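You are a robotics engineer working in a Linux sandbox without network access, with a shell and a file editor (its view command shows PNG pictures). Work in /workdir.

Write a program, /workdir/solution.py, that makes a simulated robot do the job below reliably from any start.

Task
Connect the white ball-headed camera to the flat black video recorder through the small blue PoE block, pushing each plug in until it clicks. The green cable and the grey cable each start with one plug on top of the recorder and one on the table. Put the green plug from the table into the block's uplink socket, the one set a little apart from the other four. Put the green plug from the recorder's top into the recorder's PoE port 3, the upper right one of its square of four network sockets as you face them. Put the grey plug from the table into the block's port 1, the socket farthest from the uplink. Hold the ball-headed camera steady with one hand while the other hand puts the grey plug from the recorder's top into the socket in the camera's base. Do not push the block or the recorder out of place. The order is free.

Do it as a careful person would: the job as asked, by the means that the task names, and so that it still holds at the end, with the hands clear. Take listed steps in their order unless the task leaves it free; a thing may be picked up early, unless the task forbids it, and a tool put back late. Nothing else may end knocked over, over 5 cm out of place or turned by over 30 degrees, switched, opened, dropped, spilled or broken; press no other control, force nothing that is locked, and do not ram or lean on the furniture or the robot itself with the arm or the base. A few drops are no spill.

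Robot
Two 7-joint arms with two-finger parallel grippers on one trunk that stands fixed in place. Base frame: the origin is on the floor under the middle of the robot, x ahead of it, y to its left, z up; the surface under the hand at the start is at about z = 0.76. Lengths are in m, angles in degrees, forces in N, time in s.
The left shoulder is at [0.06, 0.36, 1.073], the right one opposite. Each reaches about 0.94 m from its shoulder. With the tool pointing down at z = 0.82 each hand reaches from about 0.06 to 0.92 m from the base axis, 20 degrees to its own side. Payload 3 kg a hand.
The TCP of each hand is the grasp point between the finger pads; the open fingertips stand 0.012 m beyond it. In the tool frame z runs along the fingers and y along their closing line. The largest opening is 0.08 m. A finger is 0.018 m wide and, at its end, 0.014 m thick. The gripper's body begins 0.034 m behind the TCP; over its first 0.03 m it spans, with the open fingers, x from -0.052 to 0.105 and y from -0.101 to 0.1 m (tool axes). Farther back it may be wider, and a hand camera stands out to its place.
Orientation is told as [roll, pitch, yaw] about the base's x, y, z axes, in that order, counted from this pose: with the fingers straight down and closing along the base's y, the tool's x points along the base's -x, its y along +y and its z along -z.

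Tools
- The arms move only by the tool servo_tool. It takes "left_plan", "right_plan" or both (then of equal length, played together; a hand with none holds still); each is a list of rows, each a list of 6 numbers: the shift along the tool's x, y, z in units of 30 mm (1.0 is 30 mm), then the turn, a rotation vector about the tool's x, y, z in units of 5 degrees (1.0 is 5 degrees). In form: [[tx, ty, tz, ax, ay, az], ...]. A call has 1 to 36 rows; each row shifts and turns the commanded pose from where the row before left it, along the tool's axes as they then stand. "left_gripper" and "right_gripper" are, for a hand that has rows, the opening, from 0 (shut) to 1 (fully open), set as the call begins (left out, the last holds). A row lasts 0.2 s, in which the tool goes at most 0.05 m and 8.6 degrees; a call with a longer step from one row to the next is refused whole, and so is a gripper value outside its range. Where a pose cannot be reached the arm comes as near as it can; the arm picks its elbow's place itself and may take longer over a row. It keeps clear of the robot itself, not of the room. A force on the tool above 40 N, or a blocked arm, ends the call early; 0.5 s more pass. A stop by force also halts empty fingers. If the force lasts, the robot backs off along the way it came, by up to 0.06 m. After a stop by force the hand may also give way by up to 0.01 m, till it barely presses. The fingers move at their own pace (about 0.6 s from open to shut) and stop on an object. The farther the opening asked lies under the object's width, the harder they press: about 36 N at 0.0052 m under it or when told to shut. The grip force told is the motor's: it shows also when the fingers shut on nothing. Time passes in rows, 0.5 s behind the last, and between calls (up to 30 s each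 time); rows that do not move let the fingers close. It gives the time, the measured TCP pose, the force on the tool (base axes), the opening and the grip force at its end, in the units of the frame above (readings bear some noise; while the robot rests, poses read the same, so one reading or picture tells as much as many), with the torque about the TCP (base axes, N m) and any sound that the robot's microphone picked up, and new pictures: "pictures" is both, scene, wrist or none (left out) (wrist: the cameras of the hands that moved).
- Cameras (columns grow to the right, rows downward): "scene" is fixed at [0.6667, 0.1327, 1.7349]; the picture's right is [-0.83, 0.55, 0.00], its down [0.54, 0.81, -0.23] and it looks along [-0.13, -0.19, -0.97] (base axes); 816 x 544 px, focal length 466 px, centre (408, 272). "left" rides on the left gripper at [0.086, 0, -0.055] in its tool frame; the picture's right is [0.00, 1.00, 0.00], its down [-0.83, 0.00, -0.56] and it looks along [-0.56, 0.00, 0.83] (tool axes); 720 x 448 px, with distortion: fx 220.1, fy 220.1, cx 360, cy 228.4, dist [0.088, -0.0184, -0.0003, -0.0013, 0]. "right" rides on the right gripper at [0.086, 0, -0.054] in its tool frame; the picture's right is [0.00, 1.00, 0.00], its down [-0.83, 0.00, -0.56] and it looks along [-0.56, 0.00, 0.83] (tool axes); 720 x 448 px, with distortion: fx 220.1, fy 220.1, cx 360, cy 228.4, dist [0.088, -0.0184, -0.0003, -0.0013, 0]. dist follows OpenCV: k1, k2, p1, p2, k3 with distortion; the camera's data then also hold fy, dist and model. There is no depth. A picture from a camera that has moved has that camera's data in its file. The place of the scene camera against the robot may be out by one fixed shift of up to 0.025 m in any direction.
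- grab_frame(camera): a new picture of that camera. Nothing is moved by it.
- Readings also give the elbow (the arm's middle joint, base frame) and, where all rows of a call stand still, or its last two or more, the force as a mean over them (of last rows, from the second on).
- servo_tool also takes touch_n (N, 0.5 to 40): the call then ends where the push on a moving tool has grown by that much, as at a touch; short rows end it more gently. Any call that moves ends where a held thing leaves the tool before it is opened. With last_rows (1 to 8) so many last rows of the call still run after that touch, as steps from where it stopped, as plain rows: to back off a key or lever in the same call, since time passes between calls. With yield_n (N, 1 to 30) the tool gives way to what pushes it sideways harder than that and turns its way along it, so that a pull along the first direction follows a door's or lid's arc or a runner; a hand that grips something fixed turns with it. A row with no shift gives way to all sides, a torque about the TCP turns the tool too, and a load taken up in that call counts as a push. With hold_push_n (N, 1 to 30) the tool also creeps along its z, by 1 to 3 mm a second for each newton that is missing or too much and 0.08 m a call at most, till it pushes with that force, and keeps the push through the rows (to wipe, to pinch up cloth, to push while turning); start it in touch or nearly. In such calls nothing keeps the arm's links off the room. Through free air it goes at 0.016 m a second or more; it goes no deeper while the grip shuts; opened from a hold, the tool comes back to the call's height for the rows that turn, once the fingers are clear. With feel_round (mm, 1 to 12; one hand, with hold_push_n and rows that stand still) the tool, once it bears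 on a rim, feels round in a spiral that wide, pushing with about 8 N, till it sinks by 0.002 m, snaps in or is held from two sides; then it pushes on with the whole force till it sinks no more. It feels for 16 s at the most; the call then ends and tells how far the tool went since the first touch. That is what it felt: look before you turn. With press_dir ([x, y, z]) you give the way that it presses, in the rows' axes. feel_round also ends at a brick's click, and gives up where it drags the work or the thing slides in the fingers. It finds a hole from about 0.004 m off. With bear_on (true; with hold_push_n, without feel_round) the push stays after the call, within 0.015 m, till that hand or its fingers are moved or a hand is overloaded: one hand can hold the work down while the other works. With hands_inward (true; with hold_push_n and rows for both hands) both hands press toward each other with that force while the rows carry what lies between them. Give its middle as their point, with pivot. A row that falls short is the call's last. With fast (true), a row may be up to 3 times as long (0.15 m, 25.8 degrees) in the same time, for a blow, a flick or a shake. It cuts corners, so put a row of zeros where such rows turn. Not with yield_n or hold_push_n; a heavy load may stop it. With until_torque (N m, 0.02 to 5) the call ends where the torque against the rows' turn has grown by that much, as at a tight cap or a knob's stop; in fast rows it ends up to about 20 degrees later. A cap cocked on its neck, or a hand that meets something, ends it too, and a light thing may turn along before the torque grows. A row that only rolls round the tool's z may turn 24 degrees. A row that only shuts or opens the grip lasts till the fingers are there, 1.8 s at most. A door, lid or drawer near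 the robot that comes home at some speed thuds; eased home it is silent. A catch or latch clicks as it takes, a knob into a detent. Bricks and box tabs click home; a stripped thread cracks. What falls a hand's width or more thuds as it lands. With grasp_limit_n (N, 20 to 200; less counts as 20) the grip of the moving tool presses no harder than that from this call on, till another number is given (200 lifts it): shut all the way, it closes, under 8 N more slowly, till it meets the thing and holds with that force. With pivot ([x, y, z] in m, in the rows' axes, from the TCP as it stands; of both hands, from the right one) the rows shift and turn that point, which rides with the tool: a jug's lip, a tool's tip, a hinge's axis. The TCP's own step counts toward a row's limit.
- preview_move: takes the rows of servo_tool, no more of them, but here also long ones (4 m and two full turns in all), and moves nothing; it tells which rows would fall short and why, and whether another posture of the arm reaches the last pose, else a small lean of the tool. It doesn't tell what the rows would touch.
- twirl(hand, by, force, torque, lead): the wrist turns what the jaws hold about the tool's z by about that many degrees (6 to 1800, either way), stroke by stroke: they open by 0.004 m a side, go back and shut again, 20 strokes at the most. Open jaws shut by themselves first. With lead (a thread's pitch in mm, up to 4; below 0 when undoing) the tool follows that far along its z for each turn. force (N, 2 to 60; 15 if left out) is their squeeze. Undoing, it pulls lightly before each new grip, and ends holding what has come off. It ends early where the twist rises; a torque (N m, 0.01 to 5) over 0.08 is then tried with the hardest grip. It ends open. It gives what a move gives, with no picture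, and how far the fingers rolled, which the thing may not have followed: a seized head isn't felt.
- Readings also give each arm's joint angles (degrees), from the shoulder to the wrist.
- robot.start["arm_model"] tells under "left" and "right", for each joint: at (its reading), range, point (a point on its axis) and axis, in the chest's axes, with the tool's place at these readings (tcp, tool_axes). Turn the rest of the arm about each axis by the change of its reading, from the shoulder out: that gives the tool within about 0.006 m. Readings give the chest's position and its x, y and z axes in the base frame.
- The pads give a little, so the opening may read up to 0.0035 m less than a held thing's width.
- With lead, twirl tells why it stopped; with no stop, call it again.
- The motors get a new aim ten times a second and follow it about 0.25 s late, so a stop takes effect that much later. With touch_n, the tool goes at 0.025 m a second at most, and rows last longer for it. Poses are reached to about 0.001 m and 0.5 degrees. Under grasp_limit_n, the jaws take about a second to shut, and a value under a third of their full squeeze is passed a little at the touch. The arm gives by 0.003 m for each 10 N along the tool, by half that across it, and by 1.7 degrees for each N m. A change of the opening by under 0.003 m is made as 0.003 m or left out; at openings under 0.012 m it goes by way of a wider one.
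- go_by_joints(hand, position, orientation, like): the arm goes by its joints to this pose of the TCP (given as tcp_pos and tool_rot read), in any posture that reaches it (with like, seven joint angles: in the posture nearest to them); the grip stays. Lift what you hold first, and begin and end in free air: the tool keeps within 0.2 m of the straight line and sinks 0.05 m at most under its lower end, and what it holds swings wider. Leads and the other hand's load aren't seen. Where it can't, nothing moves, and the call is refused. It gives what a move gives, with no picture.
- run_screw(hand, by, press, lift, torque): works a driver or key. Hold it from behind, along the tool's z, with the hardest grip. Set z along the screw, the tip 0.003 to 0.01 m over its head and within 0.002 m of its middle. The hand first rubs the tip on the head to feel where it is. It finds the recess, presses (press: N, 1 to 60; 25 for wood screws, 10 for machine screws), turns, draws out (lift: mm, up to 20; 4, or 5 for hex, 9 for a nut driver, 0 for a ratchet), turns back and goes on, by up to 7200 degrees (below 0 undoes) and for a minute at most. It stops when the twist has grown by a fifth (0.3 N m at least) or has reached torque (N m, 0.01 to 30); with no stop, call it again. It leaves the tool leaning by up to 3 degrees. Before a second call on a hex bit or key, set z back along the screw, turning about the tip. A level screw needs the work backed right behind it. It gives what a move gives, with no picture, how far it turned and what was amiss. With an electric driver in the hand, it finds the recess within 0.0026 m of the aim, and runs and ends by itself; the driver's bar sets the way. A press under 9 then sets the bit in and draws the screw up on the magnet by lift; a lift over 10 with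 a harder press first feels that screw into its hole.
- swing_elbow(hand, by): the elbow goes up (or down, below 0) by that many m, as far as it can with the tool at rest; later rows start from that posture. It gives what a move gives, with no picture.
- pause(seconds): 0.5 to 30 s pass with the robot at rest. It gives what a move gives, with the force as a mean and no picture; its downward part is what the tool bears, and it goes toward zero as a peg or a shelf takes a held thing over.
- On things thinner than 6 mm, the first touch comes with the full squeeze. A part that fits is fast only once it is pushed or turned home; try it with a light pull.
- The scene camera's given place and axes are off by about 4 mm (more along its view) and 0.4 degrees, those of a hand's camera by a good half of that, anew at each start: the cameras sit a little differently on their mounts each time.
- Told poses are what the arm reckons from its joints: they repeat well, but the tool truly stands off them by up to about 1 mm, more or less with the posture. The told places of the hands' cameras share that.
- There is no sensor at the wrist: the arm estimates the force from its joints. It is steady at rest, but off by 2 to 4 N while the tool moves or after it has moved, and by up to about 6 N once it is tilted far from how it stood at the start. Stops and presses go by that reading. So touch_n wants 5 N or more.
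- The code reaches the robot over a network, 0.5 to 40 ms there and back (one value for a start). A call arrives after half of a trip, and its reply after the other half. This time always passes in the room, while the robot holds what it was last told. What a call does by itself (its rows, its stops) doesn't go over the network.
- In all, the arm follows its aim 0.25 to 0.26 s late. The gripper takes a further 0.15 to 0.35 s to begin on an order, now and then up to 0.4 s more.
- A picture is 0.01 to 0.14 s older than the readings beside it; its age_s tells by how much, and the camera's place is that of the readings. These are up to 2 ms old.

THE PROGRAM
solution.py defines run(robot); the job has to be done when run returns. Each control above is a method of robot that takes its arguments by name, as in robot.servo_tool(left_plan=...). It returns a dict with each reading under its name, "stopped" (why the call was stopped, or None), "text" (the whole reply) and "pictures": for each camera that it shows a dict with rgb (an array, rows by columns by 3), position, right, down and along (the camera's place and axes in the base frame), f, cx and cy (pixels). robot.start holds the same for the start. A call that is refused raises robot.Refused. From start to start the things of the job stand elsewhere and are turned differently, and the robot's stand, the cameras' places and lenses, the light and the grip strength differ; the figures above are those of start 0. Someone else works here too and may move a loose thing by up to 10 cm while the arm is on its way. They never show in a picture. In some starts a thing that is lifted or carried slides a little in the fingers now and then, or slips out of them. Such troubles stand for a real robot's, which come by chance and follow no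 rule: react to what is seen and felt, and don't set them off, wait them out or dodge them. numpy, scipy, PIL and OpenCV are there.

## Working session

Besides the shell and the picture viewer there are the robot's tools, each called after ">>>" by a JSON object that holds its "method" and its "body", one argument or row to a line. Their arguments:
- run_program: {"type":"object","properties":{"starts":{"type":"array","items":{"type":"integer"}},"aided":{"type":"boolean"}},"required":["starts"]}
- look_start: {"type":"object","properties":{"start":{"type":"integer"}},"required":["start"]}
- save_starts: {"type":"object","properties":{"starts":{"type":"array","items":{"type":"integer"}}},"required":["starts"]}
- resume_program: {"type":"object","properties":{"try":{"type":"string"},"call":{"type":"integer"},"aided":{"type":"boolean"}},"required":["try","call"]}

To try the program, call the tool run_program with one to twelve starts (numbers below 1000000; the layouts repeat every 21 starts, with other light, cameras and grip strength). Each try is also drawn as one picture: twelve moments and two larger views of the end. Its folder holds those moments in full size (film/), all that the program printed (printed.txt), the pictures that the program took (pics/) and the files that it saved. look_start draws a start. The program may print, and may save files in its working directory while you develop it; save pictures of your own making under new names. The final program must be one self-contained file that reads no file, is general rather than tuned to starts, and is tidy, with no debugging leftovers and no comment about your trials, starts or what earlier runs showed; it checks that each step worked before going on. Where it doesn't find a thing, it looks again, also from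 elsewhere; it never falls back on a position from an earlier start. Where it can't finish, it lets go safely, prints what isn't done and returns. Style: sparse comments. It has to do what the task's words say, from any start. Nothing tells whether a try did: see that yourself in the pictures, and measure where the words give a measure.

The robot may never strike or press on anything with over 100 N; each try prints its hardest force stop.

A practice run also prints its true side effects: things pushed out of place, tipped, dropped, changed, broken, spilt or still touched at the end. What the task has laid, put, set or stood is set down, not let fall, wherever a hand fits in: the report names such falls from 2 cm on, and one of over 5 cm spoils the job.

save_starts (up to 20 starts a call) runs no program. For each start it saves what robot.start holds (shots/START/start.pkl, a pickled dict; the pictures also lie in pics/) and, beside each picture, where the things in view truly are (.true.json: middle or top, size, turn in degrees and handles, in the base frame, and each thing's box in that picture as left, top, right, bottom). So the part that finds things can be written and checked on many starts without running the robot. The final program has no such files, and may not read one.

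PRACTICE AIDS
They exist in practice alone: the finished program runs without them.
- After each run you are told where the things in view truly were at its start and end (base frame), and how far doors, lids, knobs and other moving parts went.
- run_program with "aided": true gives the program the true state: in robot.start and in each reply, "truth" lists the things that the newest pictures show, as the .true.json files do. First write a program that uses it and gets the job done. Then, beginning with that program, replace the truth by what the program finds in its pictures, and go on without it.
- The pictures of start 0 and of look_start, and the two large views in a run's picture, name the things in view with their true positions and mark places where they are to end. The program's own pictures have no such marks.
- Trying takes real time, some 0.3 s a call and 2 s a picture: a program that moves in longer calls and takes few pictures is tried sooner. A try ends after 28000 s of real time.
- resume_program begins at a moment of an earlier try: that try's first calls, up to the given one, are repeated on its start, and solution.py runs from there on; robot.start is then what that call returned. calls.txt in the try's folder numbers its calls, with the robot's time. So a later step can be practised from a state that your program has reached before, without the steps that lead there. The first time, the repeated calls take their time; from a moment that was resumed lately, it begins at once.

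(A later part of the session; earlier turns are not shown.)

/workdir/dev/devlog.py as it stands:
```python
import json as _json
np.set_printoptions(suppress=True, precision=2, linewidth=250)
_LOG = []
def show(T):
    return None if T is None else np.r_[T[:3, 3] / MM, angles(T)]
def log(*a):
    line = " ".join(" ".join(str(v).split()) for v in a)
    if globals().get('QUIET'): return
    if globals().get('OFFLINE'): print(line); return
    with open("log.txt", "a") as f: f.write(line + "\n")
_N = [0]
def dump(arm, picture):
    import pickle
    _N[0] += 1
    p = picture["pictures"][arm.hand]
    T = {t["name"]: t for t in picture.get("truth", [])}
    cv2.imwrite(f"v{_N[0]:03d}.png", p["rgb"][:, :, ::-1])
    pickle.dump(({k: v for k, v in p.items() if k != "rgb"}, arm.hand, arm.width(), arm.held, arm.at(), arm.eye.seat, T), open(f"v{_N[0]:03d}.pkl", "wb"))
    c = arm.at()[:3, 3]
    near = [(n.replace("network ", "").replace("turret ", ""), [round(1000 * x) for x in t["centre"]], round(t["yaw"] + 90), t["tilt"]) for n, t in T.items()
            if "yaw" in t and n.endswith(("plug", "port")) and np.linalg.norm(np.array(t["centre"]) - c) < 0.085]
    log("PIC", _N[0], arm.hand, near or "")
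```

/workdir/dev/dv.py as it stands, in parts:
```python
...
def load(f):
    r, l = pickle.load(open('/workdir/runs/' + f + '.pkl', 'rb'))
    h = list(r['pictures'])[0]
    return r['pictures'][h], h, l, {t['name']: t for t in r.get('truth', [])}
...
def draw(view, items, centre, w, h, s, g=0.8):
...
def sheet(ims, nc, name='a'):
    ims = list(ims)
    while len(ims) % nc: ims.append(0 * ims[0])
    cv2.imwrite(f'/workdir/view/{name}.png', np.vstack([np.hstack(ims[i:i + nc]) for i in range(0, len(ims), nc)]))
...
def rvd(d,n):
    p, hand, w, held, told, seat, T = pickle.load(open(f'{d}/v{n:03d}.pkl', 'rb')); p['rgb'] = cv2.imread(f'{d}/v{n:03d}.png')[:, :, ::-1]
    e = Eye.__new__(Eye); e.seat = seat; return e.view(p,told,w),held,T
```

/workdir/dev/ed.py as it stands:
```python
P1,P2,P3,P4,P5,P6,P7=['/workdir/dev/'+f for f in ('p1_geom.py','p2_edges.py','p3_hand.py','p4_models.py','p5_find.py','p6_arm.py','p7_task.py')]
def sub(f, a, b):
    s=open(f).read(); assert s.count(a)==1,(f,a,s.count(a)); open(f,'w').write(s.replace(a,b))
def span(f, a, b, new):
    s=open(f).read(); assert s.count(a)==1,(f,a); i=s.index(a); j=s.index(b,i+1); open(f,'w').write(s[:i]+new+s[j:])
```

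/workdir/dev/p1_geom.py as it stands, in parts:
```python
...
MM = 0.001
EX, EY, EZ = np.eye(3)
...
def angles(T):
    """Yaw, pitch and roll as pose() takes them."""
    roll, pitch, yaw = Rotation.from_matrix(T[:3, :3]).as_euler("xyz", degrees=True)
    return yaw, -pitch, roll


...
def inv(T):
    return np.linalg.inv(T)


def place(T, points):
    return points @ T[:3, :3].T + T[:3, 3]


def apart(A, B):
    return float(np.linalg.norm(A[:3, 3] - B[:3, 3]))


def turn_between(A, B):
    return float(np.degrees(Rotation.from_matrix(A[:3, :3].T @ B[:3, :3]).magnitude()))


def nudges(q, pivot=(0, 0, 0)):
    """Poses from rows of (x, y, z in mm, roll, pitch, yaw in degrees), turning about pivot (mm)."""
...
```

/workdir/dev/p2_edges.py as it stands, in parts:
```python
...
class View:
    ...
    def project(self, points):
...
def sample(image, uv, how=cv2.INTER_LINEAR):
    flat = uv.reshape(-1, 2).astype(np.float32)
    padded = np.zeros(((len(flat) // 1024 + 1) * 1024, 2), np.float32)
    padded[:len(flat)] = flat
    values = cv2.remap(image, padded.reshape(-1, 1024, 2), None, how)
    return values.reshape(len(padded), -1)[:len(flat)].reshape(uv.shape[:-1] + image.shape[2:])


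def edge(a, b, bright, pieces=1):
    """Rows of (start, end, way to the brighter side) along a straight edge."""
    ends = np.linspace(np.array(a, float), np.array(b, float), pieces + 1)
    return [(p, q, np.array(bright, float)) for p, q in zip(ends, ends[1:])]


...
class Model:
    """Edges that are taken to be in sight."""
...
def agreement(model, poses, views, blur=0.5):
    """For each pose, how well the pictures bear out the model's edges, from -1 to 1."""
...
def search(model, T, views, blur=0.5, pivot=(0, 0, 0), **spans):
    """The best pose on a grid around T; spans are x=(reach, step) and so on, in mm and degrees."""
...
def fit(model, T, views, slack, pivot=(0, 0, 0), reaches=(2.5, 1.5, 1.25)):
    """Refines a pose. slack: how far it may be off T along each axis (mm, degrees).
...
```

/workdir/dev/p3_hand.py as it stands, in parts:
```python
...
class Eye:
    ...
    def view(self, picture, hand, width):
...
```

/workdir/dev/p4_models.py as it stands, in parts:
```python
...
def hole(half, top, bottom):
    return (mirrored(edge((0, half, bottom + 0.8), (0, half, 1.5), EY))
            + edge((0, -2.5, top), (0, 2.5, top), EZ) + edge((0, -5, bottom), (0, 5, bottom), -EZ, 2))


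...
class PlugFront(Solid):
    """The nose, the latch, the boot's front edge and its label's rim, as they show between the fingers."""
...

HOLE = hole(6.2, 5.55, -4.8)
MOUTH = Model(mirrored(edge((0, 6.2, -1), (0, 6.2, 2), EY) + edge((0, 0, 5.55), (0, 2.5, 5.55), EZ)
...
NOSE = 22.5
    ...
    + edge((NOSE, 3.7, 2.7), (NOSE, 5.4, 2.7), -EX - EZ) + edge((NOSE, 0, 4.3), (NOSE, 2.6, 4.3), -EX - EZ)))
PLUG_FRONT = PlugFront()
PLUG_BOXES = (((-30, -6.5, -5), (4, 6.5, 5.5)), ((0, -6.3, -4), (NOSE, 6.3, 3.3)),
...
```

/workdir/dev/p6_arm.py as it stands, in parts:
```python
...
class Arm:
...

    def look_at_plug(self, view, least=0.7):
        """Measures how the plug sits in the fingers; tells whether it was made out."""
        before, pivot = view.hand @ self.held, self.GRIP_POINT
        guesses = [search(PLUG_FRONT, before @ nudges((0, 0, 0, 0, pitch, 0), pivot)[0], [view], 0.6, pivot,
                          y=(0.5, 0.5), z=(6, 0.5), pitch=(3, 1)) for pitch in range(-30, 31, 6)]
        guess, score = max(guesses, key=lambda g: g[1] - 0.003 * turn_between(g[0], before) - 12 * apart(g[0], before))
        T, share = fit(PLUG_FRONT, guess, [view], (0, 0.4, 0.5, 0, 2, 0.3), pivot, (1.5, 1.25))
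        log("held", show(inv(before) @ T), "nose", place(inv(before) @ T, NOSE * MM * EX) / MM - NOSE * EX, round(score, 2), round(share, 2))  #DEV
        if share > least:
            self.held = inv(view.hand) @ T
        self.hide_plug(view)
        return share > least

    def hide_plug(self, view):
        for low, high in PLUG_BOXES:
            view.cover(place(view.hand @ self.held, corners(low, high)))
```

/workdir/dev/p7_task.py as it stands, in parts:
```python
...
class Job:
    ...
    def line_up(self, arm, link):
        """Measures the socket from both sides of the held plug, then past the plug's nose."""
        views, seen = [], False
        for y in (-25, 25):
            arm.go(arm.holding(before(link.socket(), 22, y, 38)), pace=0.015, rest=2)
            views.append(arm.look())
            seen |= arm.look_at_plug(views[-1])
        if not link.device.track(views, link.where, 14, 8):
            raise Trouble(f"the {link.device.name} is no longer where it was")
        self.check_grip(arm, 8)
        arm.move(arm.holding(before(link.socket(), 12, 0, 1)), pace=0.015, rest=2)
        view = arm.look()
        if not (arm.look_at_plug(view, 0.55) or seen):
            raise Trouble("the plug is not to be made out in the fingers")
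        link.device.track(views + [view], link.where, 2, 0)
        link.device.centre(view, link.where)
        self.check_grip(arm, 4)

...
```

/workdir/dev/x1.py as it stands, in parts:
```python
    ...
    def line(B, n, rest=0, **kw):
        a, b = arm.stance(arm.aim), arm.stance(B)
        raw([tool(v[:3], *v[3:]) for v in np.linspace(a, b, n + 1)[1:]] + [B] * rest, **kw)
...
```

View /workdir/view/a.png

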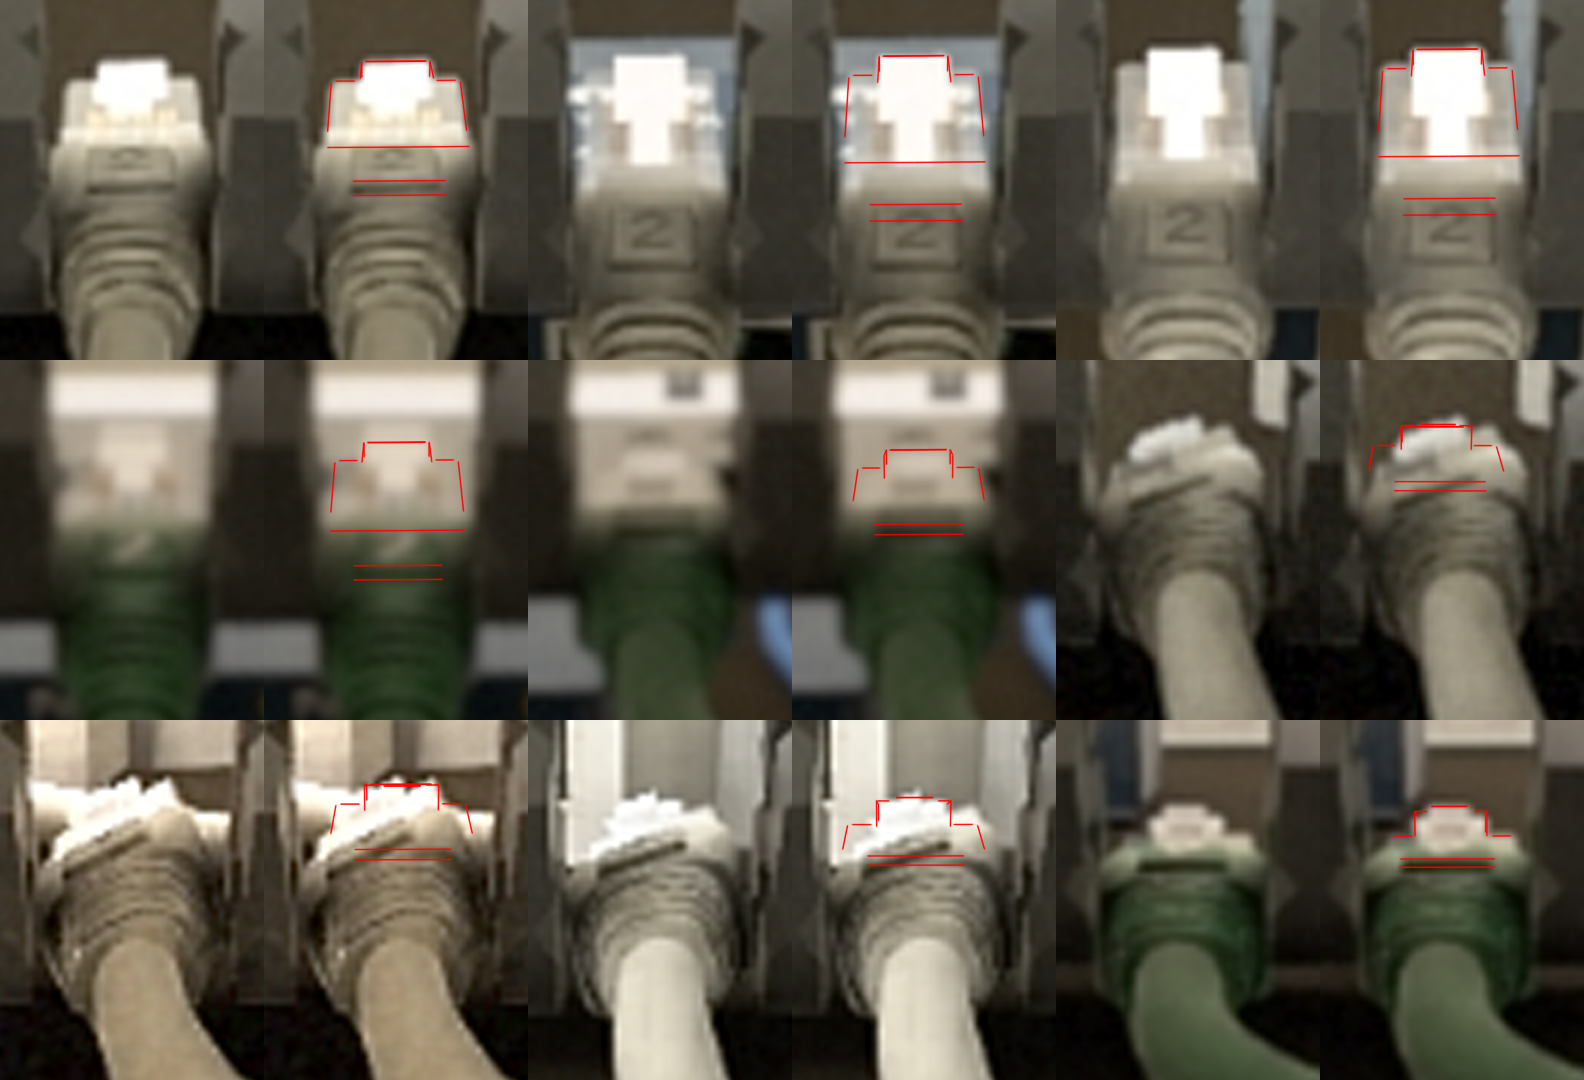

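```bash
cd /workdir
cat > dev/t_h2.py <<'E'
exec(open('/workdir/dev/dv.py').read())
QUIET=True
import multiprocessing as mp
cv2.setNumThreads(1)
def one(a):
    d,n=a
    v,held,T=rvd(d,n)
    w=pickle.load(open(f'{d}/v{n:03d}.pkl','rb'))[2]
    if held is None or v.hand[2,3]>0.9 or w>0.0138: return
    P=v.hand@held
    c=[(np.linalg.norm(np.array(t['centre'])-P[:3,3]),nm,t) for nm,t in T.items() if nm.endswith('network plug')]
    if not c: return
    dist,nm,t=min(c,key=lambda x:x[0])
    if dist>0.03: return
    pivot=Arm.GRIP_POINT; out=[]
    for pitch in range(-30,31,4):
        g,sc=search(PLUG_FRONT, P @ nudges((0, 0, 0, 0, pitch, 0), pivot)[0], [v], 0.6, pivot, y=(0.5, 0.5), z=(6, 0.5), pitch=(2, 1))
        F,share=fit(PLUG_FRONT, g, [v], (0, 0.4, 0.5, 0, 2, 0.3), pivot, (1.5, 1.25))
        out.append((sc,turn_between(g,P),apart(g,P)/MM,angles(g)[1],share,agreement(PLUG_FRONT,F[None],[v],0.6)[0],turn_between(F,P),apart(F,P)/MM,angles(F)[1],F[2,3]/MM))
    e=place(inv(P),v.camera[:3,3])
    return d.split('/')[-1],n,t['tilt']-90,t['centre'][2]/MM,angles(P)[1],P[2,3]/MM,np.array(out),round(np.degrees(np.arctan2(e[2]/MM-5,-e[0]/MM)))
def pushes(d):
    L=open(d+'/log.txt').read().splitlines()
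    return sorted({int(a.split()[1]) for a,b in zip(L,L[1:]) if a.startswith('PIC') and b.startswith('held')})
if __name__=='__main__':
    jobs=[(d,n) for r in sys.argv[1:] for d in sorted(glob.glob(f'/workdir/runs/{r}*')) for n in pushes(d)]
    with mp.Pool(2) as p: R=[r for r in p.map(one,jobs) if r]
    pickle.dump(R,open('/tmp/h2.pkl','wb')); print(len(R))
E
time python3 dev/t_h2.py 014 015 016 017 018 019 02
cat > dev/t_h3.py <<'E'
import pickle,numpy as np
np.set_printoptions(precision=2,suppress=True,linewidth=200)
R=pickle.load(open('/tmp/h2.pkl','rb'))
slid=np.array([abs(r[2]-r[4])>3 for r in R]); print(len(R),slid.sum())
def ev(key,show=False):
    E=[]
    for r in R:
        o=r[6]; k=key(o).argmax(); ok=o[k,4]>0.7
        e=(o[k,8] if ok else r[4])-r[2]; E.append((abs(e)>3,ok))
        if show and abs(e)>3: print('   ',r[0],r[1],'true',r[2],r[3],'before',round(r[4],1),round(r[5],1),'elev',r[7],'est',o[k,[8,9,4,5]],'alt',o[np.abs(o[:,8]-r[2]).argmin(),[8,9,4,5]])
    E=np.array(E); return 'bad slid',int((E[slid,0]&E[slid,1]).sum()),'unseen',int((E[slid,0]&~E[slid,1]).sum()),'bad still',int(E[~slid,0].sum()),'ok',E[:,1].mean().round(3)
if __name__=='__main__':
  for a,b in ((.003,.012),(.002,.008),(.001,.006),(.001,.003),(0,0)):
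    print(a,b,'search',ev(lambda o:o[:,0]-a*o[:,1]-b*o[:,2]),'\n    fit',ev(lambda o:o[:,5]-a*o[:,6]-b*o[:,7]),'\n    both',ev(lambda o:o[:,5]+0.15*o[:,4]-a*o[:,6]-b*o[:,7]))
E
python3 dev/t_h3.py
```

```text
1206
1206 169
0.003 0.012 search ('bad slid', 7, 'unseen', 7, 'bad still', 3, 'ok', np.float64(0.961)) 
    fit ('bad slid', 12, 'unseen', 5, 'bad still', 8, 'ok', np.float64(0.965)) 
    both ('bad slid', 11, 'unseen', 3, 'bad still', 10, 'ok', np.float64(0.968))
0.002 0.008 search ('bad slid', 5, 'unseen', 7, 'bad still', 7, 'ok', np.float64(0.961)) 
    fit ('bad slid', 9, 'unseen', 5, 'bad still', 13, 'ok', np.float64(0.966)) 
    both ('bad slid', 9, 'unseen', 3, 'bad still', 14, 'ok', np.float64(0.968))
0.001 0.006 search ('bad slid', 5, 'unseen', 6, 'bad still', 9, 'ok', np.float64(0.961)) 
    fit ('bad slid', 11, 'unseen', 5, 'bad still', 16, 'ok', np.float64(0.966)) 
    both ('bad slid', 8, 'unseen', 3, 'bad still', 18, 'ok', np.float64(0.971))
0.001 0.003 search ('bad slid', 5, 'unseen', 6, 'bad still', 13, 'ok', np.float64(0.962)) 
    fit ('bad slid', 11, 'unseen', 5, 'bad still', 21, 'ok', np.float64(0.966)) 
    both ('bad slid', 7, 'unseen', 3, 'bad still', 21, 'ok', np.float64(0.971))
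0 0 search ('bad slid', 6, 'unseen', 6, 'bad still', 20, 'ok', np.float64(0.961)) 
    fit ('bad slid', 9, 'unseen', 5, 'bad still', 33, 'ok', np.float64(0.965)) 
    both ('bad slid', 6, 'unseen', 3, 'bad still', 36, 'ok', np.float64(0.973))
real	1m6.187s
user	2m5.206s
sys	0m4.950s
```

```bash
cd /workdir; python3 - <<'E'
exec(open('dev/t_h3.py').read().split("if __name__")[0])
print(ev(lambda o:o[:,0]-.002*o[:,1]-.008*o[:,2],True))
print('slides')
seen=set()
for r in R:
    if abs(r[2]-r[4])>3 and r[0][:3]<'018' and (r[0],r[2]) not in seen: seen.add((r[0],r[2])); print(r[0],r[1],r[2],round(r[3]-r[5],1),end=' | ')
E
```

```text
1206 169
    014_start17 11 true -2 812.0 before -0.2 810.8 elev 23 est [  4.53 809.04   0.81   0.65] alt [ -1.96 811.46   0.87   0.62]
    014_start8 37 true -18 816.9999999999999 before -0.0 811.7 elev 14 est [-22.78 810.68   0.4    0.21] alt [-17.48 810.56   0.42   0.35]
    016_start25 5 true 0 812.9999999999999 before 0.0 813.5 elev 11 est [  3.92 811.92   0.86   0.56] alt [  0.08 813.38   0.81   0.61]
    016_start28 16 true 23 806.0 before 0.1 810.0 elev 18 est [ 14.31 808.26   0.8    0.64] alt [ 24.64 805.9    0.15   0.27]
    016_start28 17 true 9 808.0 before 0.0 810.1 elev 33 est [ -0.09 810.17   0.8    0.67] alt [  6.72 807.63   0.69   0.64]
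    016_start29 16 true 0 812.0 before -0.1 812.2 elev 19 est [  5.84 810.09   1.     0.74] alt [  0.21 812.2    0.93   0.7 ]
    017_start33 5 true 5 810.0 before -0.0 811.0 elev 6 est [ -4.65 813.04   0.56   0.31] alt [  9.2  810.79   0.5    0.31]
    017_start33 6 true 5 811.0 before -0.0 811.3 elev 6 est [  9.28 811.07   0.53   0.32] alt [  4.2  814.57   0.22   0.14]
    017_start33 37 true 18 809.0 before 0.0 810.4 elev 10 est [ 14.78 808.54   0.8    0.55] alt [ 14.84 808.5    0.8    0.55]
    019_start10 66 true -1 807.0 before 0.3 807.0 elev 8 est [  2.28 805.75   0.76   0.46] alt [  0.44 807.     0.59   0.51]
    019_start2 55 true -4 765.0 before -0.0 765.8 elev 10 est [ -3.56 765.25   0.65   0.59] alt [ -3.67 765.26   0.71   0.59]
    019_start4 38 true -2 810.0 before 0.0 810.7 elev 10 est [  3.38 809.     0.92   0.58] alt [ -2.2  810.47   0.65   0.51]
    020_start9 42 true -8 771.0 before 0.0 767.1 elev 10 est [  1.63 765.34   0.5    0.52] alt [ -7.42 772.27   0.5    0.46]
    021_start9 41 true -8 770.0 before 0.0 765.9 elev 37 est [ -1.89 770.73   0.8    0.66] alt [ -7.72 771.35   0.27   0.5 ]
    023_start15 41 true -7 767.0 before -0.0 765.0 elev 20 est [ -3.22 766.2    0.94   0.68] alt [ -6.64 767.41   0.83   0.7 ]
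    024_start12 52 true 2 773.0 before 3.3 771.9 elev 16 est [ -1.17 773.     0.77   0.68] alt [  1.94 771.82   0.86   0.65]
    024_start42 24 true -8 806.0 before -0.2 810.1 elev 25 est [ -7.62 805.2    0.69   0.43] alt [ -7.62 805.2    0.69   0.43]
    024_start42 25 true -15 804.0 before -0.1 810.6 elev 7 est [  5.12 808.52   0.59   0.22] alt [-15.92 804.42   0.8    0.5 ]
    024_start42 40 true -1 773.0 before -0.0 765.6 elev 19 est [  3.89 770.71   0.94   0.64] alt [  0.77 771.76   0.62   0.54]
('bad slid', 5, 'unseen', 7, 'bad still', 7, 'ok', np.float64(0.961))
slides
014_start0 24 5 0.7 | 014_start0 29 -3 1.5 | 014_start14 18 -3 0.8 | 014_start14 34 4 1.3 | 014_start14 42 -5 2.6 | 014_start17 29 4 1.2 | 014_start4 6 -5 0.7 | 014_start4 21 -6 2.2 | 014_start4 43 4 1.8 | 014_start8 23 5 1.0 | 014_start8 37 -18 5.3 | 014_start9 24 4 0.7 | 016_start21 24 5 0.7 | 016_start22 24 5 1.1 | 016_start23 16 5 0.7 | 016_start24 24 5 1.0 | 016_start25 20 4 1.1 | 016_start25 21 5 -1.6 | 016_start26 24 5 0.4 | 016_start27 33 4 1.7 | 016_start28 16 23 -4.0 | 016_start28 17 9 -2.1 | 016_start28 21 4 1.0 | 016_start28 30 5 0.9 | 016_start29 24 5 0.8 | 016_start31 24 5 1.5 | 017_start33 5 5 -1.0 | 017_start33 14 -4 1.3 | 017_start33 23 4 1.2 | 017_start33 32 14 -0.2 | 017_start33 37 18 -1.4 | 017_start33 38 3 0.4 | 017_start33 42 7 -0.2 | 017_start33 60 6 0.1 | 017_start34 24 4 0.0 | 017_start37 24 4 1.0 | 017_start43 24 5 0.5 | 017_start44 24 5 0.8 | 017_start46 24 4 1.6 | 017_start49 24 4 1.1 | 017_start50 24 5 1.2 | 
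```

```bash
cd /workdir; cat > dev/t_e.py <<'E'
exec(open('/workdir/dev/dv.py').read())
QUIET=True
R=pickle.load(open('/tmp/h2.pkl','rb'))
ims=[]
for a in sys.argv[1:]:
    run,n=a.split(':'); n=int(n)
    v,held,T=rvd('/workdir/runs/'+run,n)
    r=[r for r in R if r[0]==run and r[1]==n][0]
    P=v.hand@held; pivot=Arm.GRIP_POINT
    g,sc=search(PLUG_FRONT, P @ nudges((0, 0, 0, 0, r[2]-r[4], 0), pivot)[0], [v], 0.6, pivot, y=(0.5, 0.5), z=(6, 0.5), pitch=(1, 1))
    Q,share=fit(PLUG_FRONT, g, [v], (0, 0.4, 0.5, 0, 1, 0.3), pivot, (1.5, 1.25))
    print(a,show(Q),share,place(inv(Q),v.camera[:3,3])/MM)
    c=v.project(place(Q,np.array([[-0.008,0,0.002]])))[0]
    M=Model([e for x,z in ((-10,5),(-12,4.5),(-14,4.3),(-16,4),(-18,3.7),(-20,3.4),(-22,3)) for e in edge((x,6,z),(x,7.5,z),EZ)])
    ims.append(draw(v,[(PLUG_FRONT,Q,(0,0,255)),(M,Q,(255,255,0))],c,40,80,10))
sheet(ims,4)
E
python3 dev/t_e.py 024_start42:14 024_start42:15 024_start42:4 016_start28:17
```

```text
024_start42:14 [689.9  240.32 764.37   0.03   0.02  -0.  ] 1.0 [-104.81    1.34   42.35]
024_start42:15 [787.66 224.37 809.17  -0.1   12.32   0.01] 0.8666666666666667 [-93.45   0.93  67.92]
024_start42:4 [720.03 130.7  764.3    0.21   0.9    0.  ] 1.0 [-104.29    1.47   43.8 ]
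016_start28:17 [839.76 422.16 807.62   0.75   6.85  -0.02] 0.6923076923076923 [-81.6    1.58  76.47]
```

View /workdir/view/a.png

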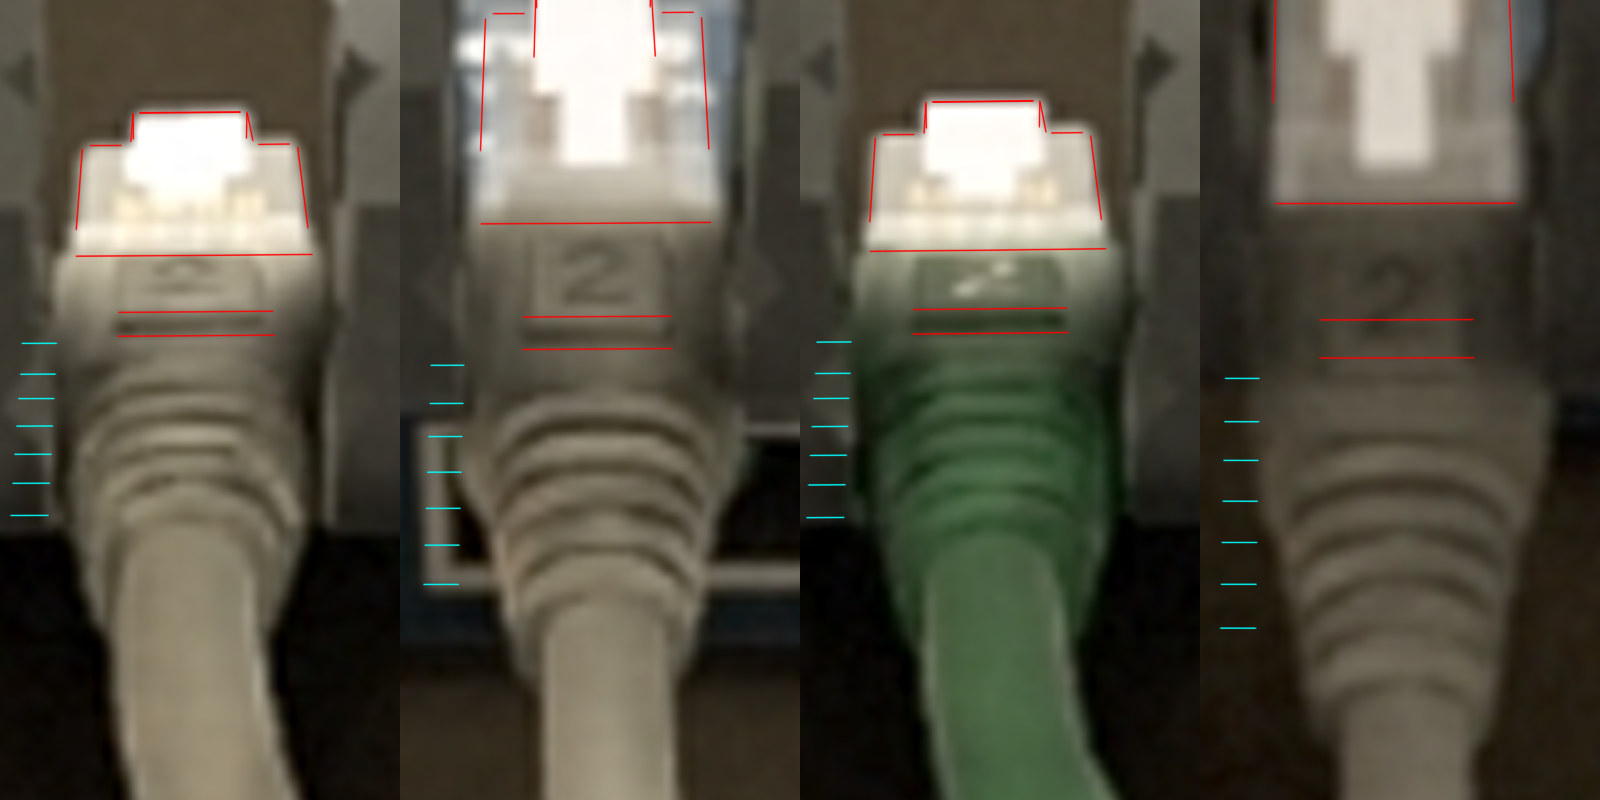

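```bash
cd /workdir; cat > dev/t_e2.py <<'E'
exec(open('/workdir/dev/dv.py').read())
QUIET=True
import multiprocessing as mp
R=pickle.load(open('/tmp/h2.pkl','rb'))
xs=np.arange(-26,-4,0.1)
def one(r):
    v,held,T=rvd('/workdir/runs/'+r[0],r[1])
    P=v.hand@held; pivot=Arm.GRIP_POINT
    g,sc=search(PLUG_FRONT, P @ nudges((0, 0, 0, 0, r[2]-r[4], 0), pivot)[0], [v], 0.6, pivot, y=(0.5, 0.5), z=(5, 0.5))
    Q,share=fit(PLUG_FRONT, g, [v], (0, 0.4, 0.5, 0, 0.7, 0.3), pivot, (1.5, 1.25))
    if share<0.85: return
    e=place(inv(Q),v.camera[:3,3])/MM
    z=4.4+0.16*(xs+13.3)
    pts=np.array([np.c_[xs,0*xs+y,z] for y in (-1,-0.5,0,0.5,1)])*MM
    p=np.log(sample(v.grey,v.project(place(Q,pts)),cv2.INTER_CUBIC).mean(0)+10)
    return np.degrees(np.arctan2(e[2]-4,-e[0]-17)),p-p.mean()
with mp.Pool(2) as p: O=[o for o in p.map(one,R) if o]
el=np.array([o[0] for o in O]); P=np.array([o[1] for o in O])
im=np.full((700,1400,3),255,np.uint8)
for i,(lo,hi) in enumerate(((0,12),(12,16),(16,20),(20,24),(24,30),(30,60))):
    k=(el>=lo)&(el<hi); m=P[k].mean(0); print(lo,hi,k.sum(),'minima',xs[1:-1][(m[1:-1]<m[:-2])&(m[1:-1]<m[2:])].round(1))
    cv2.polylines(im,[np.c_[(xs+26)*60,70+i*110-m*300].astype(np.int32)],False,(0,0,0),1,cv2.LINE_AA)
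for x in range(-26,-3): cv2.line(im,((x+26)*60,0),((x+26)*60,700),(220,200,200)); cv2.putText(im,str(x),((x+26)*60,690),0,0.45,(0,0,200))
cv2.imwrite('view/a.png',im)
E
python3 dev/t_e2.py
```

```text
0 12 3 minima [-22.4 -20.5 -19.4 -18.3 -18.  -17.1 -13.   -9.4]
12 16 54 minima [-22.5 -20.  -17.6 -15.3 -13.4  -9. ]
16 20 205 minima [-22.7 -19.9 -17.7 -15.4 -13.1  -8.8  -6. ]
20 24 215 minima [-22.6 -20.  -17.8 -15.5 -13.2  -8.6  -5.9]
24 30 390 minima [-22.7 -20.1 -18.  -15.7 -13.3 -10.9  -8.5]
30 60 158 minima [-22.8 -20.2 -18.  -15.7 -13.4 -10.8  -8.4]
```

View /workdir/view/a.png

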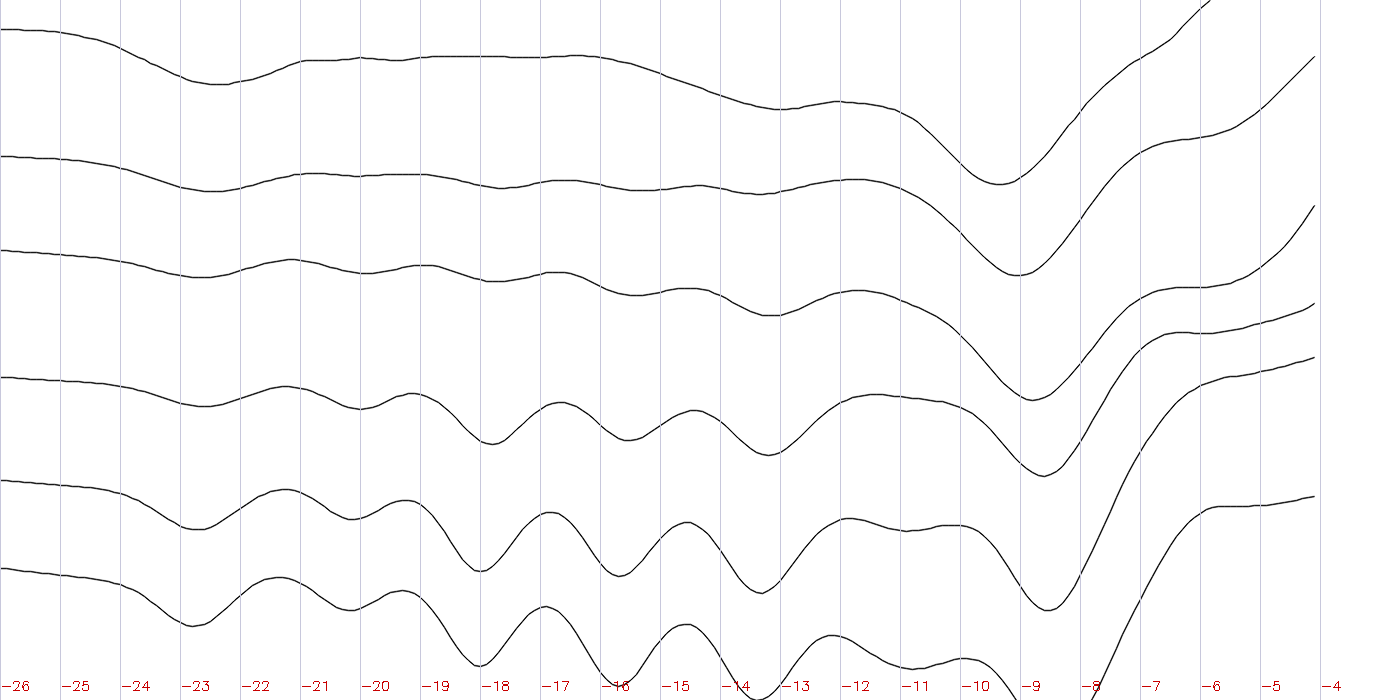

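```bash
cd /workdir; python3 - <<'E'
exec(open('/workdir/dev/ed.py').read())
sub(P4,'''HOLE = hole(6.2''','''class RibbedPlug(PlugFront):
    """With the grooves behind the boot, which tell a slide from a turn."""
    grooves = np.array([e for x in (-13.3, -15.65, -17.95, -20.1, -22.7) for side in (-1, 1) for e in edge(
        (x + 0.55 * side, -2, 6.55 + 0.16 * x), (x + 0.55 * side, 2, 6.55 + 0.16 * x), side * EX)]) * MM

    def seen(self, T, view):
        return np.concatenate([super().seen(T, view), self.grooves])


HOLE = hole(6.2''')
sub(P4,"PLUG_FRONT = PlugFront()","PLUG_FRONT, RIBBED_PLUG = PlugFront(), RibbedPlug()")
E
sed -i 's/g,sc=search(PLUG_FRONT/g,sc=search(RIBBED_PLUG/; s/agreement(PLUG_FRONT,F/agreement(RIBBED_PLUG,F/; s/z=(6, 0.5), pitch=(2, 1))/z=(6, 0.25), pitch=(2, 0.5))/' dev/t_h2.py; cp /tmp/h2.pkl /tmp/h2_old.pkl; time python3 dev/t_h2.py 014 015 016 017 018 019 02; python3 dev/t_h3.py;  python3 - <<'E'
exec(open('dev/t_h3.py').read().split("if __name__")[0])
print(ev(lambda o:o[:,0]-.002*o[:,1]-.008*o[:,2],True))
E
```

```text
1206
1206 169
0.003 0.012 search ('bad slid', 4, 'unseen', 8, 'bad still', 3, 'ok', np.float64(0.963)) 
    fit ('bad slid', 4, 'unseen', 7, 'bad still', 6, 'ok', np.float64(0.964)) 
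    both ('bad slid', 5, 'unseen', 5, 'bad still', 6, 'ok', np.float64(0.971))
0.002 0.008 search ('bad slid', 2, 'unseen', 9, 'bad still', 7, 'ok', np.float64(0.962)) 
    fit ('bad slid', 4, 'unseen', 7, 'bad still', 12, 'ok', np.float64(0.965)) 
    both ('bad slid', 6, 'unseen', 5, 'bad still', 9, 'ok', np.float64(0.971))
0.001 0.006 search ('bad slid', 2, 'unseen', 9, 'bad still', 12, 'ok', np.float64(0.96)) 
    fit ('bad slid', 4, 'unseen', 7, 'bad still', 16, 'ok', np.float64(0.965)) 
    both ('bad slid', 5, 'unseen', 4, 'bad still', 12, 'ok', np.float64(0.973))
0.001 0.003 search ('bad slid', 2, 'unseen', 9, 'bad still', 13, 'ok', np.float64(0.959)) 
    fit ('bad slid', 5, 'unseen', 6, 'bad still', 17, 'ok', np.float64(0.966)) 
    both ('bad slid', 5, 'unseen', 4, 'bad still', 16, 'ok', np.float64(0.973))
0 0 search ('bad slid', 2, 'unseen', 9, 'bad still', 20, 'ok', np.float64(0.954)) 
    fit ('bad slid', 3, 'unseen', 8, 'bad still', 36, 'ok', np.float64(0.964)) 
    both ('bad slid', 5, 'unseen', 4, 'bad still', 23, 'ok', np.float64(0.974))
1206 169
    014_start8 37 true -18 816.9999999999999 before -0.0 811.7 elev 14 est [ -5.69 810.09   0.41   0.16] alt [-20.78 810.84   0.75   0.12]
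    014_start9 33 true -2 808.0 before -0.0 808.2 elev 17 est [ -5.27 810.14   0.81   0.45] alt [ -1.87 808.86   1.     0.44]
    016_start28 16 true 23 806.0 before 0.1 810.0 elev 18 est [ 20.78 806.05   0.69   0.52] alt [ 20.96 805.88   0.69   0.52]
    017_start33 5 true 5 810.0 before -0.0 811.0 elev 6 est [  0.11 812.68   0.39   0.15] alt [  9.2  810.79   0.5    0.22]
    017_start33 6 true 5 811.0 before -0.0 811.3 elev 6 est [  9.28 811.07   0.53   0.22] alt [  5.7  813.99   0.09   0.17]
    019_start2 55 true -4 765.0 before -0.0 765.8 elev 10 est [ -3.56 765.25   0.65   0.37] alt [ -3.67 765.26   0.71   0.37]
    019_start4 38 true -2 810.0 before 0.0 810.7 elev 10 est [  3.31 809.04   0.92   0.37] alt [ -2.45 810.47   0.68   0.31]
    020_start9 42 true -8 771.0 before 0.0 767.1 elev 10 est [  1.32 765.46   0.5    0.32] alt [ -7.42 772.27   0.5    0.27]
    021_start10 29 true -1 812.0 before -0.0 810.9 elev 16 est [ -4.16 812.77   0.81   0.47] alt [ -0.67 811.52   1.     0.48]
    021_start9 41 true -8 770.0 before 0.0 765.9 elev 37 est [ -2.06 770.8    0.8    0.41] alt [ -7.5  770.73   0.33   0.33]
    023_start12 16 true 2 815.9999999999999 before 0.2 814.9 elev 13 est [ -1.07 815.97   0.82   0.41] alt [  1.86 814.86   0.93   0.39]
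    024_start12 34 true 7 771.0 before 6.8 770.0 elev 17 est [  3.83 771.48   0.75   0.39] alt [  7.61 770.09   0.93   0.44]
    024_start12 42 true 6 766.0 before 0.0 765.9 elev 8 est [  2.8  766.21   0.77   0.47] alt [  5.9  765.01   0.93   0.43]
    024_start12 52 true 2 773.0 before 3.3 771.9 elev 16 est [ -1.15 772.99   0.77   0.48] alt [  2.04 771.77   0.87   0.43]
    024_start12 114 true 6 766.0 before -0.0 765.3 elev 6 est [  5.97 765.16   0.67   0.38] alt [  5.97 765.16   0.67   0.38]
    024_start42 24 true -8 806.0 before -0.2 810.1 elev 25 est [ -7.55 805.18   0.69   0.31] alt [ -7.55 805.18   0.69   0.31]
    024_start42 25 true -15 804.0 before -0.1 810.6 elev 7 est [  5.12 808.52   0.59   0.14] alt [-17.32 809.95   0.5    0.03]
    024_start42 40 true -1 773.0 before -0.0 765.6 elev 19 est [  4.   770.66   0.94   0.41] alt [ -1.29 772.04   0.67   0.48]
('bad slid', 2, 'unseen', 9, 'bad still', 7, 'ok', np.float64(0.962))
real	2m29.299s
user	4m50.112s
sys	0m5.644s
```

```bash
cd /workdir; python3 - <<'E'
exec(open('dev/t_h3.py').read().split("if __name__")[0])
import itertools
R=[r for r in R if not (r[0]=='024_start42' and r[1] in (24,25,40))]
res=[]
for s,w,(a,b),least in itertools.product((1,0.5,0),(0,0.1,0.2,0.3),((.004,.016),(.003,.012),(.002,.008),(.001,.012),(.004,.004)),(0.6,0.7)):
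    E=[]
    for r in R:
        o=r[6]; k=(s*o[:,0]+(1-s)*o[:,5]+w*o[:,4]-a*o[:,1]-b*o[:,2]).argmax(); ok=o[k,4]>least
        E.append(abs((o[k,8] if ok else r[4])-r[2]))
    E=np.array(E); res.append((np.clip(E-1.5,0,6).sum().round(1),(E>3).sum(),(E>5).sum(),s,w,a,b,least))
for r in sorted(res)[:14]: print(*r)
print(*[r for r in res if r[3:]==(1,0,.003,.012,0.7)][0])
E
```

```text
1206 169
43.6 7 6 1 0.2 0.002 0.008 0.6
45.6 9 5 0.5 0.1 0.001 0.012 0.6
46.9 9 6 1 0.1 0.001 0.012 0.6
46.9 9 6 1 0.1 0.002 0.008 0.6
48.3 9 5 0.5 0.2 0.003 0.012 0.6
48.7 8 7 1 0.2 0.001 0.012 0.6
50.2 9 6 0.5 0.2 0.004 0.016 0.6
50.9 8 6 1 0.2 0.001 0.012 0.7
50.9 8 6 1 0.2 0.004 0.004 0.7
51.0 10 5 0.5 0.3 0.004 0.016 0.6
51.1 8 6 1 0.2 0.002 0.008 0.7
51.7 9 6 1 0.3 0.003 0.012 0.7
51.8 9 5 0.5 0.3 0.004 0.016 0.7
52.0 10 5 0.5 0.1 0.001 0.012 0.7
64.2 12 7 1 0 0.003 0.012 0.7
```

```bash
cd /workdir; python3 - <<'E'
exec(open('/workdir/dev/ed.py').read())
span(P6,"    def look_at_plug(self, view, least=0.7):","    def hide_plug",'''    def look_at_plug(self, view):
        """Measures how the plug sits in the fingers; tells whether it was made out."""
        was, pivot, fits = view.hand @ self.held, self.GRIP_POINT, []
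        for pitch in range(-30, 31, 4):
            guess, score = search(RIBBED_PLUG, was @ nudges((0, 0, 0, 0, pitch, 0), pivot)[0], [view], 0.6, pivot,
                                  y=(0.5, 0.5), z=(6, 0.25), pitch=(2, 0.5))
            T, share = fit(PLUG_FRONT, guess, [view], (0, 0.4, 0.5, 0, 2, 0.3), pivot, (1.5, 1.25))
            fits.append((score + 0.2 * share - 0.002 * turn_between(guess, was) - 8 * apart(guess, was), share, T))
        score, share, T = max(fits, key=lambda found: found[0])
        log("held", show(inv(was) @ T), "nose", place(inv(was) @ T, NOSE * MM * EX) / MM - NOSE * EX, round(score, 2), round(share, 2))  #DEV
        if share > 0.6:
            self.held = inv(view.hand) @ T
        self.hide_plug(view)
        return share > 0.6

''')
sub(P7,"arm.look_at_plug(view, 0.55)","arm.look_at_plug(view)")
E
grep -n "def span" -A6 dev/ed.py; sed -n '/^PIC 15 /,/^PIC 25 /p' runs/024_start42/log.txt | cut -c1-230
```

```text
4:def span(f, a, b, new):
5-    s=open(f).read(); assert s.count(a)==1,(f,a); i=s.index(a); j=s.index(b,i+1); open(f,'w').write(s[:i]+new+s[j:])
PIC 15 left [('second grey plug', [787, 224, 810], 0, 102), ('first poe block port', [844, 249, 774], 0, 90)]
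held [ 0.14 0.4 -1.13 -0.03 4.21 0. ] nose [0.08 0.39 0.52] 0.63 0.8
go left 83.2 [780.71 274.19 824.99 0.27 9.57 0.01] err [ 0.49 0.41 -0.19] 0.2 F [-0.6 0.6 -0.2] 0.0122 38.8    
PIC 16 left [('second grey plug', [787, 274, 811], 0, 98), ('first poe block port', [844, 249, 774], 0, 90)]
held [-0.01 0.02 0.02 -0.01 0.11 0. ] nose [-0.01 0.01 0.06] 0.67 0.73
track PoE block [835.66 248.9 773.36 -0.18 -0.02 -0.06] 0.91 2
grip 4 -5.5 4.7 -1.7
go left 85.6 [795.01 248.9 784.81 0.04 9.43 -0.05] err [-0.11 -0.5 -0.21] 0.3 F [-0.3 2.4 -0.5] 0.0122 38.9    
PIC 17 left [('second grey plug', [801, 248, 771], 0, 98), ('first poe block port', [844, 249, 774], 0, 90)]
held [-0.01 -0.04 -0.03 -0. 0.18 0. ] nose [-0.01 -0.04 0.04] 0.7 0.79
track PoE block [835.38 248.97 773.59 -0.1 -0.07 0. ] 0.88 3
centre [-0.09 0.19] 1.0
grip 4 -5.3 4.7 -1.6
go left 86.8 [803.78 248.83 786.01 0.13 9.2 0.02] err [ 0.42 0.07 -0.01] 0.1 F [-1.6 0.6 -0.9] 0.0122 39.1    
go left 88.5 [810.77 248.82 784.3 0.13 9.2 0.02] err [ 0.23 0.18 -0.1 ] 0.3 F [-0.6 2.7 -1. ] 0.0122 38.7    
PIC 18 left [('second grey plug', [817, 249, 771], 0, 97), ('first poe block port', [845, 249, 774], -1, 90)]
PUSH 4 nose [ 4.19 0.24 -1.4 ] reached 2.9 lag -0.2 shoved 1.3 F [-0.6 2.7 -1. ] 0
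go left 90.1 [816.09 248.81 784.3 0.13 9.2 0.02] err [-0.29 0.09 -0.2 ] 0.2 F [-1.9 1.5 0. ] 0.0122 39.0    
PIC 19 left [('second grey plug', [822, 249, 771], 0, 97), ('first poe block port', [845, 249, 774], -1, 90), ('poe block power plug', [893, 275, 776], 269, 90)]
PUSH 8 nose [ 9.01 0.12 -1.45] reached 8.0 lag 0.3 shoved 1.0 F [-1.9 1.5 -0. ] 0
go left 91.9 [821.78 248.8 783.59 0.13 9.2 0.02] err [-0.08 0.2 0.81] 0.3 F [-3.9 2. 0. ] 0.0122 38.7    
PIC 20 left [('second grey plug', [828, 249, 771], 0, 97), ('first poe block port', [847, 249, 774], -2, 90), ('poe block power plug', [895, 274, 776], 268, 90)]
PUSH 14 nose [14.89 0.21 -1.19] reached 12.1 lag 0.1 shoved 2.8 F [-3.9 1.99 -0. ] 0
go left 93.3 [824.61 248.8 783.59 0.13 9.2 0.02] err [-0.31 0.1 0.91] 0.3 F [-4.4 1.1 0.9] 0.0122 39.2    
PIC 21 left [('second grey plug', [830, 249, 771], 0, 97), ('first poe block port', [848, 249, 774], -2, 90), ('poe block power plug', [896, 273, 776], 268, 90)]
PUSH 15 nose [17.49 0.11 -1.09] reached 13.1 lag 0.3 shoved 4.3 F [-4.4 1.09 0.89] 0
go left 94.7 [827.11 248.79 783.58 0.13 9.2 0.02] err [-0.51 0.01 0.82] 0.3 F [-4.3 0.3 1.1] 0.0122 39.2    
PIC 22 left [('second grey plug', [833, 249, 771], 0, 97), ('first poe block port', [850, 249, 774], -3, 90), ('poe block power plug', [898, 273, 776], 267, 90)]
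PUSH 16 nose [19.76 -0.01 -1.23] reached 14.4 lag 0.6 shoved 5.4 F [-4.3 0.29 1.09] 0
go left 96.1 [829.15 248.79 783.58 0.13 9.2 0.02] err [-0.85 0.01 0.42] 0.3 F [-4.3 0.7 1.2] 0.0122 38.9    
PIC 23 left [('second grey plug', [834, 248, 770], 0, 97), ('first poe block port', [851, 248, 774], -3, 90), ('poe block power plug', [900, 272, 776], 267, 90)]
PUSH 17 nose [21.49 -0.06 -1.58] reached 14.4 lag 0.9 shoved 7.1 F [-4.3 0.69 1.19] 0
go left 97.5 [826.3 248.81 784.01 0. 9. 0. ] err [ 0.6 -0.11 -0.01] 0.2 F [-0.1 -2.2 -0.4] 0.0122 39.1    
go left 100.2 [794.77 248.85 784.32 0.13 9.2 0.02] err [ 0.93 0.15 -0.02] 0.2 F [1.9 0.3 0.8] 0.0122 38.9    
go left 102.1 [790.67 226.6 822.11 -2.71 9.2 0.01] err [ 0.23 0.4 -0.31] 0.2 F [-1.7 2.2 -4. ] 0.0122 39.1    
PIC 24 left [('second grey plug', [796, 227, 806], -3, 82), ('first poe block port', [815, 226, 805], 2, 76), ('poe block power plug', [860, 256, 798], -85, 82)]
held [ -0.4 0.05 -1.85 0.02 -18.04 0.01] nose [-1.51 0.06 -8.82] 0.57 0.82
go left 104.3 [789.72 276.66 821.53 -2.7 27.24 -0.07] err [0.08 0.54 0.17] 0.3 F [-0.4 1.8 -2.6] 0.012 38.7    
PIC 25 left [('second grey plug', [798, 276, 804], -3, 75), ('first poe block port', [818, 275, 800], -2, 69)]
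```

```bash
cd /workdir; ls runs/024_start42 | grep -v "^v0\|^v1"; sed -n '50,75p' runs/024_start42/calls.txt | cut -c1-200; cat runs/024_start42/printed.txt | head -30; grep -c snap runs/024_start42/*.txt
```

```text
calls.txt
film
film.png
log.txt
pics
printed.txt
solution.py
50 88.6 s grab_frame
51 90.1 s servo_tool
52 90.2 s grab_frame
53 91.9 s servo_tool
54 91.9 s grab_frame
55 93.3 s servo_tool
56 93.3 s grab_frame
57 94.7 s servo_tool
58 94.7 s grab_frame
59 96.1 s servo_tool
60 96.1 s grab_frame
61 97.5 s servo_tool
62 100.2 s servo_tool
63 102.1 s servo_tool
64 102.1 s grab_frame
65 104.3 s servo_tool
66 104.3 s grab_frame
67 107.5 s servo_tool
68 109.1 s servo_tool
69 110.8 s servo_tool
70 112.3 s servo_tool
71 116.1 s servo_tool
72 117.2 s servo_tool
73 121.1 s servo_tool
74 124.4 s servo_tool
75 124.4 s grab_frame
Trouble with the grey plug from the table in the block's port 1: the PoE block is no longer where it was.
Trouble with the grey plug from the recorder in the camera: the plug slipped out of the fingers.
Trouble with the grey plug from the table in the block's port 1: the plug sits badly in the fingers.
Trouble with the grey plug from the recorder in the camera: the plug was hemmed in and had to be drawn out by its cord.
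runs/024_start42/calls.txt:0
runs/024_start42/log.txt:4
runs/024_start42/printed.txt:0
```

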